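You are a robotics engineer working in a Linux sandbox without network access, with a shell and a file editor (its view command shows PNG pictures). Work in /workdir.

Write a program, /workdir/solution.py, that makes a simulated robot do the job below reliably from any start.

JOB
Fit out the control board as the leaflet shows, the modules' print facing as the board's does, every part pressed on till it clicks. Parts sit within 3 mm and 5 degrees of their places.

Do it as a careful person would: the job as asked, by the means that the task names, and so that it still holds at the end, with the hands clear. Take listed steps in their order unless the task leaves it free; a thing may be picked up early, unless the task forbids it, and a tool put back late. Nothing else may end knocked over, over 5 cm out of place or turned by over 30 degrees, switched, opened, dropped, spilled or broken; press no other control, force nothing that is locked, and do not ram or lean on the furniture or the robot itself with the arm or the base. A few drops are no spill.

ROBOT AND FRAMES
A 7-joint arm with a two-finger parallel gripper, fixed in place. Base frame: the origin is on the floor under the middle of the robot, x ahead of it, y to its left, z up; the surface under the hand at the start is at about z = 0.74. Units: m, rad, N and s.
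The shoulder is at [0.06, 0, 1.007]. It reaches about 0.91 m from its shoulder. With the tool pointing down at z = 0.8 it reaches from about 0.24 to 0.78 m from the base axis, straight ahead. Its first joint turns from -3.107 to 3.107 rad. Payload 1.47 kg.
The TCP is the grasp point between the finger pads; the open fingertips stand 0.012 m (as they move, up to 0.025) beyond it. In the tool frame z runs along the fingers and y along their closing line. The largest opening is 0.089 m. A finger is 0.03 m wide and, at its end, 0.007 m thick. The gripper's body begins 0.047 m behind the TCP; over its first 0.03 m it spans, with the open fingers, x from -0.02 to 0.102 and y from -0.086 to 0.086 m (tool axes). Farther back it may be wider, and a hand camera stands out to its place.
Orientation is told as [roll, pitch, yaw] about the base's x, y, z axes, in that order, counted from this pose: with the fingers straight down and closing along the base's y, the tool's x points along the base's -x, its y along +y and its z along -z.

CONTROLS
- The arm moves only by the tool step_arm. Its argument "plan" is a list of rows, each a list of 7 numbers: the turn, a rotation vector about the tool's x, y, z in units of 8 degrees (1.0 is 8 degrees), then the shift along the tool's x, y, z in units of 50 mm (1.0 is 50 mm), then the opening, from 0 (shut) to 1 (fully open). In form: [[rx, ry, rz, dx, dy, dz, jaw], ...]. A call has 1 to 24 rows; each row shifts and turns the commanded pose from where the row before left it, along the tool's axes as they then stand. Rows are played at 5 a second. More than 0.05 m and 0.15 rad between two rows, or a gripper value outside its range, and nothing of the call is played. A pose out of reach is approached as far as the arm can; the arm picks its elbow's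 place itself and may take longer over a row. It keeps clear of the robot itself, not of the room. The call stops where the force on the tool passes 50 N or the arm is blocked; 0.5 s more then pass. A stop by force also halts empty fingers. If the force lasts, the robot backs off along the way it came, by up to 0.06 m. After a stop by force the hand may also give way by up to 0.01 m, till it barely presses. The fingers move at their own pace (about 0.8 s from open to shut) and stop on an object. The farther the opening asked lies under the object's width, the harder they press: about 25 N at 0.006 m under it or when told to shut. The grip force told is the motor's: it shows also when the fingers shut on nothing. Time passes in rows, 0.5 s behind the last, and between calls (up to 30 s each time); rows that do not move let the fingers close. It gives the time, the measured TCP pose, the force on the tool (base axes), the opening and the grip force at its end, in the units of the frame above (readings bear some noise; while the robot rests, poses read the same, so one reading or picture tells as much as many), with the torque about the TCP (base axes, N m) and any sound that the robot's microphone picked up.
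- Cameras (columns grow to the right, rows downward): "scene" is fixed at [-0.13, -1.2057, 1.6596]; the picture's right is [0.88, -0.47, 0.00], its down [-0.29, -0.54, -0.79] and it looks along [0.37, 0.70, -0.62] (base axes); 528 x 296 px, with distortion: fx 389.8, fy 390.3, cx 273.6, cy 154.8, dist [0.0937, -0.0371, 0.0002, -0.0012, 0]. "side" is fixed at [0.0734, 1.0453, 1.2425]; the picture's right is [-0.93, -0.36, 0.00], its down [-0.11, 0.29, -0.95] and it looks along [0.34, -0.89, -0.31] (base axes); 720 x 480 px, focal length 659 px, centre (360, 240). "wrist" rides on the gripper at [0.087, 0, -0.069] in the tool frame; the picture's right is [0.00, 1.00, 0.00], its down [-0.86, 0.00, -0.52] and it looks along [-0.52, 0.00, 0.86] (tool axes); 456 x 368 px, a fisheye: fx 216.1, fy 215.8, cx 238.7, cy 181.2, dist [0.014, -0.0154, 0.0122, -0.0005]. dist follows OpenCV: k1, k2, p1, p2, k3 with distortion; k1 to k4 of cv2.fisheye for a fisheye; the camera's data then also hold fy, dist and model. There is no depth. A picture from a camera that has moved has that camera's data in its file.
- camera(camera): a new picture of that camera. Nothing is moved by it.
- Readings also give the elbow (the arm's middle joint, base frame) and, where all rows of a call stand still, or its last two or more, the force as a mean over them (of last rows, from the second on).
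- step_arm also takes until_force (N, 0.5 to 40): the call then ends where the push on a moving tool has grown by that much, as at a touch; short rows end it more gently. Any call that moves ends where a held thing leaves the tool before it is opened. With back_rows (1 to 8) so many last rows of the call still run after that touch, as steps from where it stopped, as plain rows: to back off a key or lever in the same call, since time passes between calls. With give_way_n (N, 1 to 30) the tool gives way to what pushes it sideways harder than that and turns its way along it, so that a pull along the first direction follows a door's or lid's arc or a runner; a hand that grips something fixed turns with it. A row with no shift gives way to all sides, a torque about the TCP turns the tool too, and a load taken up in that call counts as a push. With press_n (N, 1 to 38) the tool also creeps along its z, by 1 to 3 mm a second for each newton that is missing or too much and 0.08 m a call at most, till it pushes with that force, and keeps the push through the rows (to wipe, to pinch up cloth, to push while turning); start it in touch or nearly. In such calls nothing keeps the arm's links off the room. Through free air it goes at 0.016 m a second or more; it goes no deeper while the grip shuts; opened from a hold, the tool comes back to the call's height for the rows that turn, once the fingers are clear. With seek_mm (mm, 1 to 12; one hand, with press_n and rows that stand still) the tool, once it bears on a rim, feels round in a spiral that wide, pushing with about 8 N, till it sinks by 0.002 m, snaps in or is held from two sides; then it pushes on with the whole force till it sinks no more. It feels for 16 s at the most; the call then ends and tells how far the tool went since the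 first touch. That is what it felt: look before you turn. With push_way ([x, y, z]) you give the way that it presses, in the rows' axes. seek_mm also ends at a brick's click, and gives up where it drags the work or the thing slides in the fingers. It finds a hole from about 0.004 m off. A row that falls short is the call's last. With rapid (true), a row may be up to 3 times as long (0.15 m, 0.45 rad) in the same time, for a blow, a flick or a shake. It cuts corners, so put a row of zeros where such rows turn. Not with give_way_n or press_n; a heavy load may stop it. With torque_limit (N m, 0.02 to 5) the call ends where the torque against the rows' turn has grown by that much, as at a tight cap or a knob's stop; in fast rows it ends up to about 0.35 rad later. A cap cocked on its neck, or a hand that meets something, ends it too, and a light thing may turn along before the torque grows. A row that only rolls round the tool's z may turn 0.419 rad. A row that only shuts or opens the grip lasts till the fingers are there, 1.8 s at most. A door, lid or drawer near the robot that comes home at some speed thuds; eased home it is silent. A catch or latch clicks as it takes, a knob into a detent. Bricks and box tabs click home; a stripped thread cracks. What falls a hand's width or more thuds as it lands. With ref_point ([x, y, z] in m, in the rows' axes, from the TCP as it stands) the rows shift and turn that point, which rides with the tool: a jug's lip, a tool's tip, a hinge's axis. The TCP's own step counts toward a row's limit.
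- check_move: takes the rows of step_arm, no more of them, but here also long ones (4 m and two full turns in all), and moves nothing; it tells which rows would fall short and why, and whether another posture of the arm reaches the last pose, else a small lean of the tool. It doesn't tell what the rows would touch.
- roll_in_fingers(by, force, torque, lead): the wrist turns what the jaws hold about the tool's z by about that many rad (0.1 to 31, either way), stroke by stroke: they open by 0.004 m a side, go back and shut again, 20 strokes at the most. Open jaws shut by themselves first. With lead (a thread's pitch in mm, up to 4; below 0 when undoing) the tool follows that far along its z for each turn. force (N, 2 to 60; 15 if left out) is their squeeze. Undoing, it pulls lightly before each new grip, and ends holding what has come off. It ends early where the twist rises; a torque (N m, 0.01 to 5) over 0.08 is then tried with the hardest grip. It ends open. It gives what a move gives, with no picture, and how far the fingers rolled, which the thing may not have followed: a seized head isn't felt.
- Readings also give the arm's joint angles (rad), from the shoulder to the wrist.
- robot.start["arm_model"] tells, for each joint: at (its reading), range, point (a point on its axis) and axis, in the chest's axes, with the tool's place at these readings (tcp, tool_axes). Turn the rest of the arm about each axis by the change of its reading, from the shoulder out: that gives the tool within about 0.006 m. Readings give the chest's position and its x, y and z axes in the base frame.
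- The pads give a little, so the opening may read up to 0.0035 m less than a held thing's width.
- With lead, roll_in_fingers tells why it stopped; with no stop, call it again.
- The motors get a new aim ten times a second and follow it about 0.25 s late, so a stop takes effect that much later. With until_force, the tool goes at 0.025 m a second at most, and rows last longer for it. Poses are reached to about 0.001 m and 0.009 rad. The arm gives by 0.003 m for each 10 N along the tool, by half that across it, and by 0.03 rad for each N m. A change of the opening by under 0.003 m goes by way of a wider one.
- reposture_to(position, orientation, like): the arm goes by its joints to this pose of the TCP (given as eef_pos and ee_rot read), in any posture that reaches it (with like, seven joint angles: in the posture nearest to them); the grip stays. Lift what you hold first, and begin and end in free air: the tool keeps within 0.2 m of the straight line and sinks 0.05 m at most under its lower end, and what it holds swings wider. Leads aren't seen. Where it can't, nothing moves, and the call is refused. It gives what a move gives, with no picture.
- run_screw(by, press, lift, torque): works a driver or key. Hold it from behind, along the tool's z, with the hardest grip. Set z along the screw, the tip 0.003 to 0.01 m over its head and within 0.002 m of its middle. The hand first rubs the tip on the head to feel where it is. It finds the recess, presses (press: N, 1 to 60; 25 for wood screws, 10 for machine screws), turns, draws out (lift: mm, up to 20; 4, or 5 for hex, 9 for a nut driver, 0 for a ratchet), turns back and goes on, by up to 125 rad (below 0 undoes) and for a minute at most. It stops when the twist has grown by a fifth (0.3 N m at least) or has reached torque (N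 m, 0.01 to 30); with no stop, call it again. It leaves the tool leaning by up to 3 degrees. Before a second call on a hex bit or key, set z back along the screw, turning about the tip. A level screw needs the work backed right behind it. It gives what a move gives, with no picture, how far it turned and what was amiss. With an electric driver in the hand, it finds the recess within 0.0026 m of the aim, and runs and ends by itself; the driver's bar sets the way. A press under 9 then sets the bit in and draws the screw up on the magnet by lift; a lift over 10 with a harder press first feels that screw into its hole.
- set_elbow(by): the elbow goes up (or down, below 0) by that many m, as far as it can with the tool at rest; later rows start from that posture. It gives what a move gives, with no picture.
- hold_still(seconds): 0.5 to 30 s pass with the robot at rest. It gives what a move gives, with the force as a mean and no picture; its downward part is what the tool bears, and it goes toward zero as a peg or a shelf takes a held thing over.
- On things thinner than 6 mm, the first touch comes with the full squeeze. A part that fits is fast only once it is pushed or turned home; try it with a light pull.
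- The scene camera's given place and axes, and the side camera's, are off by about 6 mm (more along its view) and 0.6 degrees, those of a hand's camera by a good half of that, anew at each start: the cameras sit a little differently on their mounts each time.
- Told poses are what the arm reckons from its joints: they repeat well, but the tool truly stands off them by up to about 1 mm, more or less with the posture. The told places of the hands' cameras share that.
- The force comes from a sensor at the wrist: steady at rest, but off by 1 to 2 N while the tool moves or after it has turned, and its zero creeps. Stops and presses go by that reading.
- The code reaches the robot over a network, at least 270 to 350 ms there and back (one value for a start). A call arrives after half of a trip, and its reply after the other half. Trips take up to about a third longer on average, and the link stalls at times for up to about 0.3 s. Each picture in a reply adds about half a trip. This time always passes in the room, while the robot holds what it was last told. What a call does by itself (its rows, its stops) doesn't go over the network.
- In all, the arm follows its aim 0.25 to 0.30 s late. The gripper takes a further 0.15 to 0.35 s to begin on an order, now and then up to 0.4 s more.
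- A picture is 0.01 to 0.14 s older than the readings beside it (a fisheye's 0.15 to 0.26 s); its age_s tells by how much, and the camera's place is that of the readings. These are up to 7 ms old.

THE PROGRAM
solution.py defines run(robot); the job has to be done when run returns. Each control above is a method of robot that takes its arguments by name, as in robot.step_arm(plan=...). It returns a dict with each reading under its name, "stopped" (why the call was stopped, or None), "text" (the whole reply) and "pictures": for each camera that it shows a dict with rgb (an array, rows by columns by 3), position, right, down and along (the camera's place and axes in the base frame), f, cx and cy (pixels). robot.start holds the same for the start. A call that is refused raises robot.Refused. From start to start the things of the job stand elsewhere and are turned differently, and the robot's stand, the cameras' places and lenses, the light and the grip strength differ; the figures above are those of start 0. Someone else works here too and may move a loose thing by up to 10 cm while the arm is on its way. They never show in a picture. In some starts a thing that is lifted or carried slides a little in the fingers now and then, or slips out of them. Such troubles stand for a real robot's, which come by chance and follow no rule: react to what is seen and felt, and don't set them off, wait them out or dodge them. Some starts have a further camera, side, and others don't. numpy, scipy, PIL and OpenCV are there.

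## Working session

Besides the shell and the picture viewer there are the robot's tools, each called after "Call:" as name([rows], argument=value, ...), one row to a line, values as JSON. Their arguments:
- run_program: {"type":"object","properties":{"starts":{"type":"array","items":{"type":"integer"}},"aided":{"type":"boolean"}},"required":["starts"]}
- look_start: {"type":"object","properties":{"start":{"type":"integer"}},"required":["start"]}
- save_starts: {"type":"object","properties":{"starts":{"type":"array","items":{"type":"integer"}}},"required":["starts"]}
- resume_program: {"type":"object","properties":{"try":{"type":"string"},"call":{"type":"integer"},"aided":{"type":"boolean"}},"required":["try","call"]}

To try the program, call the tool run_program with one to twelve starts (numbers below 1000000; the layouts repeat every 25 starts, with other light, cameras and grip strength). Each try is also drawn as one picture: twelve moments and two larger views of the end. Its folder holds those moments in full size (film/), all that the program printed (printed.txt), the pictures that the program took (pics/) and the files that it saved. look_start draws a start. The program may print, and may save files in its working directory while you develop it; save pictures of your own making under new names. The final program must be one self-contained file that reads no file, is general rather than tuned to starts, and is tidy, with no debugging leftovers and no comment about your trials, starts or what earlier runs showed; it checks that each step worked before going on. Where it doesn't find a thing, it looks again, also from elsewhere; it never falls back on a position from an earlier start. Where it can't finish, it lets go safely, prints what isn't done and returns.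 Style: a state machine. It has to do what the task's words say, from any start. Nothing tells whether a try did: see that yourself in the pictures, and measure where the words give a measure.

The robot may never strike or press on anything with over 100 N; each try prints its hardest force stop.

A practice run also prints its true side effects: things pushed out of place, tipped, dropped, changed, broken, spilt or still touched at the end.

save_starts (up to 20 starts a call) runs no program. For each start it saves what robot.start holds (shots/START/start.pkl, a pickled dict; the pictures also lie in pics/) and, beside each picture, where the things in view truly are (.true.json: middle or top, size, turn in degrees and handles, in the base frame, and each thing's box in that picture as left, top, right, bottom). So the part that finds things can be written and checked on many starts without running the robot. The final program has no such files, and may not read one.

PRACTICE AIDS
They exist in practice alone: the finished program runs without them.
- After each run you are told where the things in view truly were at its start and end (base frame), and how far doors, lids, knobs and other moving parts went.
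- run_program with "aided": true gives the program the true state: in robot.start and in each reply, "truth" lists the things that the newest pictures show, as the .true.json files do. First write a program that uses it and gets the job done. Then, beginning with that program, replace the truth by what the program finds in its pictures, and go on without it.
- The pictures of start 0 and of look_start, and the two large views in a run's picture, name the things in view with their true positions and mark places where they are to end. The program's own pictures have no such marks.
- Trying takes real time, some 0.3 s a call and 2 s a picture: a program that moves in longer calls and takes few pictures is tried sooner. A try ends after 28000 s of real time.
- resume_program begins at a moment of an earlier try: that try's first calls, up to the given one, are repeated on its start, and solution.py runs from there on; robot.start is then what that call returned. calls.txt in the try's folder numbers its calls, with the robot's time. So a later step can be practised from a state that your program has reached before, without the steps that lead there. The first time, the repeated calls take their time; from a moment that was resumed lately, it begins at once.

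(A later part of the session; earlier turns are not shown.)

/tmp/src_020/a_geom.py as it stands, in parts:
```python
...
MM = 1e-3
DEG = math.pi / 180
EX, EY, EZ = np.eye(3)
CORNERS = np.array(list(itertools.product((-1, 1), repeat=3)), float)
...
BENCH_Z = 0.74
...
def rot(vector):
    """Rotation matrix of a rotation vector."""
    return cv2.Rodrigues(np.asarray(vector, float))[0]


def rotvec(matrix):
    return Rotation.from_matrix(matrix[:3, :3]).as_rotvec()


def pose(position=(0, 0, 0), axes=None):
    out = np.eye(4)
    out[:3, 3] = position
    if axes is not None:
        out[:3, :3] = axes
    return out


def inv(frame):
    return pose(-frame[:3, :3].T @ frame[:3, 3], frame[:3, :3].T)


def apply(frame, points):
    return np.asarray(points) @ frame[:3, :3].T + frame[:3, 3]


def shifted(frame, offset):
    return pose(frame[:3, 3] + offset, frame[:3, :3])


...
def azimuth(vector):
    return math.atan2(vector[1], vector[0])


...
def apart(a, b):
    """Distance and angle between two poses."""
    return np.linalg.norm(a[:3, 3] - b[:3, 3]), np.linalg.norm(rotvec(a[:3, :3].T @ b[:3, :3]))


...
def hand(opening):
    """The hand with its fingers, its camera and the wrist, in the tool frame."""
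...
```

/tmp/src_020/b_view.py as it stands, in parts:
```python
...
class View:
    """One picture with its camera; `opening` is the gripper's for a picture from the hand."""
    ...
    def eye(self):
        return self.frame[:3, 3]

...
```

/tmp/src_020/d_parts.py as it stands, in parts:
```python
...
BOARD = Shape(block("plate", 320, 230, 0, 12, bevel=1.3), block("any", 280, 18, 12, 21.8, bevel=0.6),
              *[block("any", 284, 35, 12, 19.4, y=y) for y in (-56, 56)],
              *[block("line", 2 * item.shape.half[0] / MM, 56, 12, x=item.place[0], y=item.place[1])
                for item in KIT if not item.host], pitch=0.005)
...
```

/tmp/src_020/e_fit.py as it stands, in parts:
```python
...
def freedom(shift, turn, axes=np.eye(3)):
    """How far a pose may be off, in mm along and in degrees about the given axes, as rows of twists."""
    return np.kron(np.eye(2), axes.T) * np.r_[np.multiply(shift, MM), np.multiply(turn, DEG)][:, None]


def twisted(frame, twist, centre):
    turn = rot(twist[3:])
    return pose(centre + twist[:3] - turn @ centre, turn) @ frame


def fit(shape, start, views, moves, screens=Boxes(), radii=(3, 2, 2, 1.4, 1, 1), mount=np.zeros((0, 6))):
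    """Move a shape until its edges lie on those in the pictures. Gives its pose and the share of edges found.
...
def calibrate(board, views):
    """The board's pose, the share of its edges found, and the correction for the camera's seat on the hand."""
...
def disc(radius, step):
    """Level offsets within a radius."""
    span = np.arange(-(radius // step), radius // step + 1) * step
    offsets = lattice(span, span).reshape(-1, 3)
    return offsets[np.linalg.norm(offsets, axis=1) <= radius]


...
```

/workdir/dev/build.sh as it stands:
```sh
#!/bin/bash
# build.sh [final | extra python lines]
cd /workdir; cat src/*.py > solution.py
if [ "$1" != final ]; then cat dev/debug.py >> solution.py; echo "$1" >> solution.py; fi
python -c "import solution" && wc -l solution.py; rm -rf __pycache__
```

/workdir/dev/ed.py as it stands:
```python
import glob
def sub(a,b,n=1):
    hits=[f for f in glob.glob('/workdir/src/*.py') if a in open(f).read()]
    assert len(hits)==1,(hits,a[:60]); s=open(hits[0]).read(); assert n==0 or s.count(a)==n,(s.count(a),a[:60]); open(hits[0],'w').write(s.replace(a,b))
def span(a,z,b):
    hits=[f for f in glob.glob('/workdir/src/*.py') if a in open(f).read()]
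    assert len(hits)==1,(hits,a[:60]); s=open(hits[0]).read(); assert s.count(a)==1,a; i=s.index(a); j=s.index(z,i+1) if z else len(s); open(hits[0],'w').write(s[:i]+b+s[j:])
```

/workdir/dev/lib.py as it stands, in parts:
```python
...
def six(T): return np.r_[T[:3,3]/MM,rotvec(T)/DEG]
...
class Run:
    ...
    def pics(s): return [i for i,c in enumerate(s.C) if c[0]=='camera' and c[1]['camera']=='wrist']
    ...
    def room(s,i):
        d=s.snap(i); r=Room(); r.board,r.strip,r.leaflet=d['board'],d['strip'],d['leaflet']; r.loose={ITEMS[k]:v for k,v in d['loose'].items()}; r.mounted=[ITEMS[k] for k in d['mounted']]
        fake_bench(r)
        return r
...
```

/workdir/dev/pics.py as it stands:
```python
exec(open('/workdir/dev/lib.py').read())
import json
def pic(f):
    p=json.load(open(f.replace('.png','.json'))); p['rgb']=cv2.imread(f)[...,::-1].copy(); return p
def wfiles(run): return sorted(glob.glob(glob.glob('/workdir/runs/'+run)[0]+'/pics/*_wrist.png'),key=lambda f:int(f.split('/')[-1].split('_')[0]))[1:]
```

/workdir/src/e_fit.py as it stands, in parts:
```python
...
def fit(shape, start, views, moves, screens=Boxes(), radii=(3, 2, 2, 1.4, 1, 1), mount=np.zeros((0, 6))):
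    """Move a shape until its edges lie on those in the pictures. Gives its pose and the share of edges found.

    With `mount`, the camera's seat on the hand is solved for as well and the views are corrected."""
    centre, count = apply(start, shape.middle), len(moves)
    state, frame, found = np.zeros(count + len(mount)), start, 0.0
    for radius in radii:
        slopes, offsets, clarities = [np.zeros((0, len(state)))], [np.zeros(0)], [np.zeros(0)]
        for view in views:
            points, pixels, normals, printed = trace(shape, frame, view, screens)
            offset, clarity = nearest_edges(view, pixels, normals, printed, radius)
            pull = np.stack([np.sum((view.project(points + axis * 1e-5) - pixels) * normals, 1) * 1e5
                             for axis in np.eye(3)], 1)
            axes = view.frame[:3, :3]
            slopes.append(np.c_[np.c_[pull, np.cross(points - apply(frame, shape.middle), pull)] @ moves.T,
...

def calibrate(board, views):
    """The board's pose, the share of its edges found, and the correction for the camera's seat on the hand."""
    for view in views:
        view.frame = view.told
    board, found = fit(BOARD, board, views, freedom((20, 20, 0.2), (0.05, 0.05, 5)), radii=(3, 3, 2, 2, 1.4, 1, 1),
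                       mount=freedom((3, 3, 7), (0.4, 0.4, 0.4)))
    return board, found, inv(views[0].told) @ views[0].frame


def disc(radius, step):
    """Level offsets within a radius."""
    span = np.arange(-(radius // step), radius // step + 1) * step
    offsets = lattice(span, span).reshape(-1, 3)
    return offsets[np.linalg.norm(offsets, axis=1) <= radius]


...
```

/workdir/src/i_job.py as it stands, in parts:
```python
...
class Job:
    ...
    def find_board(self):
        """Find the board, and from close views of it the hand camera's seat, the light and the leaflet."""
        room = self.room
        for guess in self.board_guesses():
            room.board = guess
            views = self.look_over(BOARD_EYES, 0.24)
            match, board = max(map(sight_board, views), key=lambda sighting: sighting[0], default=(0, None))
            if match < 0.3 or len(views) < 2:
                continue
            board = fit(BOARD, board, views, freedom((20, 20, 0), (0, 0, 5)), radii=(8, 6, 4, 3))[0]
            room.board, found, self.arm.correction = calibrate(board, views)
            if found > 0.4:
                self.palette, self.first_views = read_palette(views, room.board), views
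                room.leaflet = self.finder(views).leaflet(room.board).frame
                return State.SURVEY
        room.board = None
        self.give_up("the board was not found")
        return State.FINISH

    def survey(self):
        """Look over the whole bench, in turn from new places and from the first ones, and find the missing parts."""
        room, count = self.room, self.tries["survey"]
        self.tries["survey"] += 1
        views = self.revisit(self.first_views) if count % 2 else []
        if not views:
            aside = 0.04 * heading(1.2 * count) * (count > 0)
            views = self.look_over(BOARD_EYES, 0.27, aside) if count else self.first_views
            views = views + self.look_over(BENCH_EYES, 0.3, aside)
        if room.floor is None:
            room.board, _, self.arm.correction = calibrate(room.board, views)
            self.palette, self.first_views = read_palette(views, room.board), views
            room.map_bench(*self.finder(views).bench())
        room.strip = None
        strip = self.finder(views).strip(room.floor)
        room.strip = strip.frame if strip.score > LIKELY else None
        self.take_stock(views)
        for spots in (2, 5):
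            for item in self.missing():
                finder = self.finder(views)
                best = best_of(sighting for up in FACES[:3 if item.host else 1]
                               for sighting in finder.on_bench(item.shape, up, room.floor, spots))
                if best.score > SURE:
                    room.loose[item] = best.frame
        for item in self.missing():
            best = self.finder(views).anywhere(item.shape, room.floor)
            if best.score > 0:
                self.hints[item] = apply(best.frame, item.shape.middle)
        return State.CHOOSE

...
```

```bash
cd /workdir/dev; export OMP_NUM_THREADS=1; cat > e.py <<'EOF'
from ed import *
sub('''    With `mount`, the camera's seat on the hand is solved for as well and the views are corrected."""
    centre, count = apply(start, shape.middle), len(moves)
    state, frame, found = np.zeros(count + len(mount)), start, 0.0
''','''    With `mount`, the camera's seat on the hand is solved for as well, from that in the views, which are corrected."""
    centre, count = apply(start, shape.middle), len(moves)
    state, frame, found = np.zeros(count + len(mount)), start, 0.0
    if len(mount):
        seat = inv(views[0].told) @ views[0].frame
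        state[count:] = np.linalg.solve(mount.T, np.r_[seat[:3, 3], rotvec(seat)])
''')
span('def calibrate(board, views):','def disc(','''def calibrate(board, views, guesses):
    """The board's pose, the share of its edges found, and the correction for the camera's seat on the hand.

    The board's many parallel edges allow false fits, so the best fit from some guesses at the correction is taken."""
    def solve(start, correction, radii):
        for view in views:
            view.frame = view.told @ correction
        frame, found = fit(BOARD, start, views, freedom((20, 20, 0.2), (0.05, 0.05, 5)), radii=radii,
                           mount=freedom((3, 3, 7), (0.4, 0.4, 0.4)))
        return frame, found, inv(views[0].told) @ views[0].frame

    rough = [solve(board, guess, radii) for guess in guesses for radii in RADII]
    board, _, correction = max(rough, key=lambda solution: solution[1])
    return solve(board, correction, (2, 1.4, 1, 1))


RADII = ((8, 6, 4, 3, 2, 1.4), (3, 3, 2, 2, 1.4))
''')
EOF
python e.py; cat > t_c3.py <<'EOF'
exec(open('/workdir/dev/pics.py').read())
from multiprocessing import Pool
G={'1':[np.eye(4)],'7':[np.eye(4)]+[pose(s*e) for s in (1,-1) for e in np.diag([.005,.005,.012])],'9':[np.eye(4)]+[pose(c*(.004,.004,.009)) for c in CORNERS]}
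A,B_=RADII
VAR=[('1',(B_,)),('1',(A,)),('9',(A,)),('9',(B_,))]
def one(d):
    global RADII
    run=d.split('/')[-1]; P=[pic(f) for f in wfiles(run)[:3]]; rng=np.random.default_rng(int(run.split('start')[1])); out=[]
    views=[View(p,.0888) for p in P]; RADII=(A,B_)
    board=max(map(sight_board, views), key=lambda s: s[0])[1]; T,f0,C0=calibrate(board,views,G['9']+G['7'])
    for k in range(3):
        if k:
            E=twisted(np.eye(4),rng.normal(size=6)*np.r_[.0035,.0035,.009,[.35*DEG]*3],np.zeros(3))
            for v,p in zip(views,P): v.told=v.frame=View(p).told@C0@inv(E)
            board=max(map(sight_board, views), key=lambda s: s[0])[1]
        r=[]
        for g,RADII in VAR:
            t=time.time(); b,f,C=calibrate(board,views,G[g]); r.append((apart(b,T)[0]/MM,f,time.time()-t))
        out.append(r)
    return run,f0,six(C0),np.array(out)
if __name__=='__main__':
    D={d.split('start')[1]:d for d in sorted(glob.glob('/workdir/runs/0[12]*')) if len(glob.glob(d+'/pics/*wrist.png'))>10}
    R=Pool(2).map(one,list(D.values()),1)
    for run,f0,C,o in R:
        bad=o[...,1]<f0-.08
        print(run,'%.2f'%f0,C,bad.sum(0),o[...,1][bad] if bad.any() else '')
    O=np.array([r[3] for r in R]); print(O[...,2].mean((0,1)),np.std([r[2] for r in R],0))
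EOF
time python t_c3.py
```

```text
012_start17 0.80 [-0.87  1.03 -0.36 -0.29 -0.06 -0.3 ] [1 0 0 0] [0.5]
014_start1 0.77 [ 0.02 -3.15 -3.36 -0.09 -0.11  0.23] [2 0 0 2] [0.45 0.58 0.6  0.59]
012_start10 0.70 [ 0.95  1.38  3.42 -0.27  0.11 -0.08] [1 0 0 0] [0.51]
012_start14 0.76 [ 2.74 -0.17 -6.72  0.31  0.26  0.46] [2 0 0 1] [0.57 0.55 0.55]
014_start13 0.75 [0.24 2.32 5.37 0.02 0.01 0.12] [2 1 1 2] [0.53 0.54 0.56 0.54 0.4  0.56]
014_start18 0.81 [ 1.01  0.92 -1.48  0.16 -0.31 -0.05] [0 0 0 1] [0.59]
014_start19 0.81 [-0.89  2.78 -0.47 -0.01  0.05 -0.15] [2 0 0 2] [0.6  0.6  0.48 0.59]
014_start2 0.79 [-1.56  1.61 -2.97 -0.06  0.07 -0.33] [1 0 0 1] [0.46 0.59]
014_start42 0.74 [ 4.48  3.12 -3.12  0.24  0.08 -0.7 ] [1 0 0 0] [0.54]
014_start6 0.74 [-0.47 -1.32 -9.67  0.49 -0.13  0.03] [2 1 0 2] [0.24 0.34 0.58 0.55 0.55]
014_start8 0.68 [ 0.62  0.59 -6.24 -0.1   0.15 -0.43] [2 1 1 2] [0.51 0.51 0.51 0.51 0.52 0.52]
015_start21 0.77 [ 2.55 -2.33  2.01  0.26 -0.33  0.05] [3 0 0 3] [0.58 0.57 0.31 0.56 0.57 0.57]
015_start23 0.69 [-4.52  0.61 -2.3   0.26 -0.06  0.02] [3 0 0 1] [0.4  0.49 0.49 0.51]
015_start24 0.66 [-1.73  0.22  0.26 -0.3   0.01  0.4 ] [0 0 0 0] 
015_start4 0.70 [-2.17 -0.   -0.28  0.05 -0.14  0.04] [2 1 0 2] [0.29 0.5  0.52 0.32 0.49]
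019_start25 0.81 [ 0.32  0.46  4.69  0.38 -0.06  0.09] [1 0 0 0] [0.3]
016_start28 0.72 [ 0.39 -0.83 -0.56  0.24  0.09 -0.42] [1 0 0 0] [0.53]
017_start11 0.78 [-0.21 -1.37  1.84  0.08  0.04 -0.37] [2 1 1 2] [0.35 0.41 0.58 0.44 0.57 0.58]
017_start5 0.82 [-0.43  0.69 -0.68  0.08  0.03  0.02] [1 0 0 0] [0.6]
017_start7 0.78 [ 4.28  2.45 -3.66  0.01  0.11 -0.48] [1 0 0 1] [0.46 0.59]
017_start9 0.67 [ 0.13 -0.58  6.52 -0.16 -0.05 -0.12] [1 0 0 1] [0.31 0.46]
018_start12 0.69 [-0.99  2.55 -2.46  0.06 -0.07 -0.26] [2 0 0 1] [0.52 0.52 0.51]
018_start15 0.63 [ 0.99 -0.37 -0.2  -0.03  0.17  0.08] [0 0 0 0] 
018_start16 0.78 [ 2.86  3.14 -1.2  -0.08  0.16 -0.59] [1 0 0 1] [0.63 0.63]
018_start20 0.74 [-0.96 -0.12 -6.79  0.3  -0.31 -0.04] [2 0 0 2] [0.29 0.54 0.55 0.55]
019_start105 0.79 [ 4.25  1.4   1.    0.23  0.12 -0.2 ] [3 2 1 2] [0.59 0.25 0.43 0.58 0.34 0.34 0.61 0.44]
019_start107 0.72 [ 1.46  5.04  5.21  0.06 -0.15  0.02] [3 0 0 3] [0.4  0.52 0.55 0.55 0.53 0.53]
019_start109 0.75 [ 2.87 -0.91  3.81 -0.09  0.02  0.33] [1 1 0 1] [0.41 0.55 0.54]
019_start111 0.80 [ 2.25  0.87  1.69  0.19 -0.3  -0.07] [0 0 0 0] 
019_start112 0.73 [  5.06   1.55 -10.81  -0.21   0.03  -0.22] [2 0 0 2] [0.55 0.56 0.54 0.58]
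019_start113 0.79 [-1.91 -3.8   0.29  0.15 -0.2   0.  ] [3 1 0 3] [0.61 0.61 0.57 0.59 0.58 0.59 0.65]
019_start115 0.79 [-3.41  0.84 -0.09 -0.23 -0.03  0.26] [2 1 0 1] [0.58 0.58 0.59 0.59]
019_start116 0.72 [ 2.39  3.89 -5.35  0.04  0.17 -0.14] [2 0 0 1] [0.54 0.55 0.55]
019_start122 0.76 [ 0.74  3.37  3.28 -0.42  0.2  -0.54] [2 0 0 1] [0.44 0.57 0.55]
020_start203 0.82 [ 2.6   0.13 -8.88 -0.19 -0.02  0.17] [2 0 0 1] [0.62 0.64 0.46]
020_start226 0.74 [ 1.58  1.47  7.51  0.11  0.19 -0.05] [3 1 1 2] [0.55 0.55 0.23 0.6  0.64 0.57 0.52]
020_start252 0.77 [ 2.58  1.5  -0.8   0.02  0.39 -0.27] [1 0 0 0] [0.43]
020_start279 0.76 [ 0.5  -3.   -8.53 -0.21  0.06  0.1 ] [1 1 1 1] [0.26 0.52 0.53 0.53]
020_start306 0.75 [ 0.27  1.93 -3.61  0.23 -0.07 -0.2 ] [0 0 0 0] 
020_start333 0.74 [ 0.58  0.63  8.19  0.01 -0.16 -0.14] [2 0 0 2] [0.56 0.56 0.3  0.56]
020_start360 0.67 [ 1.72  7.14 -0.01 -0.28  0.52  0.18] [1 1 0 1] [0.48 0.48 0.48]
020_start389 0.72 [ 0.66 -1.69 -7.41 -0.16  0.27 -0.01] [1 0 0 1] [0.53 0.53]
020_start417 0.78 [ 1.78  2.45 -3.17 -0.11 -0.06 -0.12] [1 1 1 1] [0.3  0.55 0.66 0.47]
020_start443 0.80 [ 0.66  3.15 -0.08  0.01  0.43 -0.06] [2 1 0 2] [0.59 0.59 0.59 0.59 0.58]
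[0.14 0.2  1.33 0.83] [2.01 2.12 4.53 0.2  0.19 0.25]
real	4m37.360s
user	9m3.120s
sys	0m1.525s
```

```bash
cd /workdir/dev; export OMP_NUM_THREADS=1; cat > t_c4.py <<'EOF'
exec(open('/workdir/dev/t_c3.py').read().split('def one')[0])
for run in ('014_start13','014_start8','017_start11','019_start105','020_start226','020_start279','020_start417','020_start360'):
    P=[pic(f) for f in wfiles(run)[:3]]; rng=np.random.default_rng(int(run.split('start')[1]))
    views=[View(p,.0888) for p in P]; RADII=(A,B_)
    board=max(map(sight_board, views), key=lambda s: s[0])[1]; T,f0,C0=calibrate(board,views,G['9']+G['7']); E=C0
    for k in range(3):
        if k:
            E=twisted(np.eye(4),rng.normal(size=6)*np.r_[.0035,.0035,.009,[.35*DEG]*3],np.zeros(3))
            for v,p in zip(views,P): v.told=v.frame=View(p).told@C0@inv(E)
            board=max(map(sight_board, views), key=lambda s: s[0])[1]
        RADII=(A,); b,f,C=calibrate(board,views,G['1'])
        if f<f0-.08: print(run,'%.2f'%f,'E',six(E),'init',six(inv(T)@board)[[0,1,5]],'board',six(inv(T)@b)[[0,1,5]],'dC',six(inv(E)@C))
EOF
python t_c4.py
```

```text
014_start13 0.54 E [  6.39 -10.77   8.62   0.02   0.46   0.13] init [-3.76 -5.37 -0.13] board [-4.17 -4.48 -0.2 ] dC [-4.16  4.4   0.83  0.02 -0.07  0.2 ]
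014_start8 0.51 E [ -6.08  -4.68 -12.25  -0.12  -0.81  -0.07] init [15.23 -8.71  2.63] board [ 8.64 -9.24  0.55] dC [ 8.03  9.16  1.82  0.06  0.26 -0.51]
017_start11 0.41 E [ 0.12  4.76 11.02 -0.18 -0.1  -0.18] init [ 1.18 12.01  0.  ] board [ 6.76  7.13 -2.2 ] dC [ 4.35 -6.85 -1.4  -0.04 -0.16  2.24]
019_start105 0.43 E [-0.22  4.37 17.89 -0.02 -0.08  0.37] init [ 5.08  9.93 -2.95] board [ 4.73  4.02 -0.32] dC [-0.   -8.65 -4.3  -0.89  0.02  0.45]
019_start105 0.34 E [ 0.2   2.85 14.41  0.2   0.38 -0.82] init [ 5.08  9.93 -2.95] board [ 8.46  8.09 -1.64] dC [ -4.78 -13.04 -11.8   -2.18   0.36   1.45]
020_start226 0.60 E [  3.08   6.05 -14.91  -0.33  -0.32   0.73] init [-13.32  -1.48   2.99] board [-8.26 -0.03  0.16] dC [-0.26 -0.11 -0.01 -0.04  0.05 -0.15]
020_start279 0.52 E [  2.21  -5.79 -21.41  -0.18  -0.29  -0.41] init [ 13.25 -11.8   -0.1 ] board [ 4.55 -5.07 -0.84] dC [-2.73  5.84  1.24 -0.   -0.05  0.86]
020_start417 0.55 E [-8.58 -0.53 10.59  0.19 -0.13 -0.22] init [14.82 -1.09 -0.14] board [ 4.53 -2.76 -1.19] dC [ 5.24  0.82  0.12 -0.06 -0.3   1.16]
020_start360 0.48 E [ 1.72  7.14 -0.01 -0.28  0.52  0.18] init [-5.67  9.57  0.09] board [-10.05   9.56   0.27] dC [ -6.95 -11.27  -2.33   0.05   0.01  -0.26]
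```

```bash
cd /workdir/dev; export OMP_NUM_THREADS=1; cat > e.py <<'EOF'
from ed import *
span('def calibrate(board, views, guesses):','def disc(','''def calibrate(board, correction, views):
    """Make the board's pose and the correction for the camera's seat exact; also gives the share of edges found."""
    for view in views:
        view.frame = view.told @ correction
    board, found = fit(BOARD, board, views, freedom((20, 20, 0.2), (0.05, 0.05, 5)), radii=(3, 3, 2, 2, 1.4, 1, 1),
                       mount=freedom((3, 3, 7), (0.4, 0.4, 0.4)))
    return board, inv(views[0].told) @ views[0].frame, found


def reconcile(guess, views):
    """Fit the board in each view alone; gives the board's pose and the camera's shift that make these fits agree."""
    def alone(view):
        moves = freedom((20, 20, 20), (0.3, 0.3, 5))
        fits = [fit(BOARD, shifted(guess, offset), [view], moves, radii=(8, 6, 4, 3, 2, 1.4))
                for offset in disc(0.021, 0.009)]
        return max(fits, key=lambda solution: solution[1])[0]

    boards = np.array([alone(view) for view in views])
    slopes = np.concatenate([np.c_[EX, EY, -view.told[:3, :3]] for view in views])
    x, y, *shift = np.linalg.lstsq(slopes, (boards[:, :3, 3] - BENCH_Z * EZ).ravel(), rcond=None)[0]
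    return pose([x, y, BENCH_Z], rot(EZ * azimuth(boards[:, :3, 0].sum(0)))), pose(shift)


''')
span('            board = fit(BOARD, board, views, freedom((20, 20, 0), (0, 0, 5))','            if found > 0.4','''            room.board, self.arm.correction, found = calibrate(*reconcile(board, views), views)
''')
sub('room.board, _, self.arm.correction = calibrate(room.board, views)','room.board, self.arm.correction, _ = calibrate(room.board, self.arm.correction, views)')
sub('            room.board = guess\n','            room.board, self.arm.correction = guess, np.eye(4)\n')
EOF
python e.py; cat > t_c3.py <<'EOF'
exec(open('/workdir/dev/pics.py').read())
from multiprocessing import Pool
def one(d):
    run=d.split('/')[-1]; P=[pic(f) for f in wfiles(run)[:3]]; rng=np.random.default_rng(int(run.split('start')[1])); out=[]
    views=[View(p,.0888) for p in P]
    for k in range(4):
        if k:
            E=twisted(np.eye(4),rng.normal(size=6)*np.r_[.0035,.0035,.009,[.35*DEG]*3]*(1.4 if k>2 else 1),np.zeros(3))
            for v,p in zip(views,P): v.told=v.frame=View(p).told@C0@inv(E)
        m,board=max(map(sight_board, views), key=lambda s: s[0])
        t=time.time(); r=reconcile(board,views); b,C,f=calibrate(*r,views)
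        if not k: T,C0=b,C
        out.append((apart(b,T)[0]/MM,f,apart(r[0],b)[0]/MM,m,time.time()-t))
    return run,np.array(out)
if __name__=='__main__':
    D={d.split('start')[1]:d for d in sorted(glob.glob('/workdir/runs/0[12]*')) if len(glob.glob(d+'/pics/*wrist.png'))>10}
    for run,o in Pool(2).map(one,list(D.values()),1): print(run,o[:,1],o[:,0].max().round(1),o[:,2].max().round(1),o[:,3].min().round(2),o[:,4].mean().round(1),'BAD' if np.ptp(o[:,1])>.05 else '')
EOF
time python t_c3.py
```

```text
012_start17 [0.8  0.8  0.8  0.81] 0.0 0.2 0.54 3.2 
014_start1 [0.77 0.77 0.77 0.77] 0.0 0.1 0.52 3.1 
012_start10 [0.7 0.7 0.7 0.7] 0.0 0.4 0.49 3.3 
012_start14 [0.76 0.76 0.76 0.76] 0.0 0.1 0.47 3.4 
014_start13 [0.75 0.75 0.75 0.75] 0.0 0.4 0.53 3.4 
014_start18 [0.81 0.81 0.81 0.81] 0.0 0.3 0.51 3.4 
014_start19 [0.81 0.81 0.81 0.81] 0.0 0.3 0.46 3.3 
014_start2 [0.79 0.79 0.79 0.79] 0.0 0.2 0.54 3.3 
014_start42 [0.74 0.74 0.74 0.74] 0.0 0.2 0.52 3.3 
014_start6 [0.74 0.74 0.74 0.74] 0.0 0.2 0.42 3.4 
014_start8 [0.68 0.68 0.68 0.68] 0.1 0.2 0.49 3.4 
015_start21 [0.77 0.77 0.77 0.77] 0.0 0.1 0.47 3.3 
015_start23 [0.69 0.68 0.69 0.68] 0.0 0.2 0.5 3.4 
015_start24 [0.66 0.66 0.66 0.66] 0.0 0.2 0.44 3.3 
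015_start4 [0.7 0.7 0.7 0.7] 0.1 0.3 0.48 3.2 
019_start25 [0.81 0.81 0.81 0.81] 0.0 0.2 0.48 3.1 
016_start28 [0.72 0.72 0.72 0.72] 0.0 0.2 0.44 2.9 
017_start11 [0.78 0.78 0.78 0.78] 0.0 0.2 0.54 3.1 
017_start5 [0.82 0.82 0.82 0.82] 0.0 0.4 0.54 2.9 
017_start7 [0.78 0.78 0.78 0.78] 0.0 0.2 0.51 2.8 
017_start9 [0.67 0.67 0.67 0.67] 0.1 0.2 0.51 2.8 
018_start12 [0.69 0.69 0.69 0.69] 0.0 0.2 0.48 2.8 
018_start15 [0.63 0.63 0.63 0.63] 0.0 0.3 0.53 3.0 
018_start16 [0.78 0.78 0.78 0.78] 0.0 0.3 0.51 2.8 
018_start20 [0.74 0.74 0.74 0.74] 0.0 0.1 0.48 2.9 
019_start105 [0.79 0.79 0.79 0.78] 0.0 0.3 0.43 3.0 
019_start107 [0.72 0.72 0.72 0.72] 0.0 3.6 0.48 2.6 
019_start109 [0.75 0.75 0.75 0.75] 0.0 0.2 0.5 2.8 
019_start111 [0.8 0.8 0.8 0.8] 0.0 0.3 0.49 2.7 
019_start112 [0.73 0.73 0.73 0.73] 0.0 0.1 0.48 2.8 
019_start113 [0.79 0.79 0.79 0.79] 0.0 0.3 0.51 2.6 
019_start115 [0.79 0.79 0.79 0.79] 0.0 0.2 0.51 2.6 
019_start116 [0.72 0.72 0.72 0.72] 0.0 0.1 0.51 2.4 
019_start122 [0.76 0.76 0.76 0.76] 0.0 5.0 0.47 2.4 
020_start203 [0.82 0.82 0.82 0.82] 0.1 0.4 0.49 2.3 
020_start226 [0.74 0.74 0.74 0.74] 0.0 0.3 0.45 2.3 
020_start252 [0.77 0.77 0.77 0.77] 0.0 0.2 0.46 2.6 
020_start279 [0.76 0.76 0.76 0.76] 0.0 0.3 0.43 2.6 
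020_start306 [0.75 0.75 0.75 0.75] 0.0 0.3 0.5 2.8 
020_start333 [0.74 0.74 0.74 0.74] 0.0 0.1 0.52 2.7 
020_start360 [0.67 0.67 0.67 0.67] 0.0 0.1 0.48 2.8 
020_start389 [0.72 0.72 0.72 0.72] 0.0 0.3 0.51 2.9 
020_start417 [0.78 0.78 0.78 0.78] 0.0 0.2 0.5 3.1 
020_start443 [0.8 0.8 0.8 0.8] 0.0 0.2 0.49 2.8 
real	4m57.301s
user	9m37.222s
sys	0m9.234s
```

```bash
cd /workdir; dev/build.sh "LIMIT=2600"; cp -r src /tmp/src_021
```

```text
1925 solution.py
```

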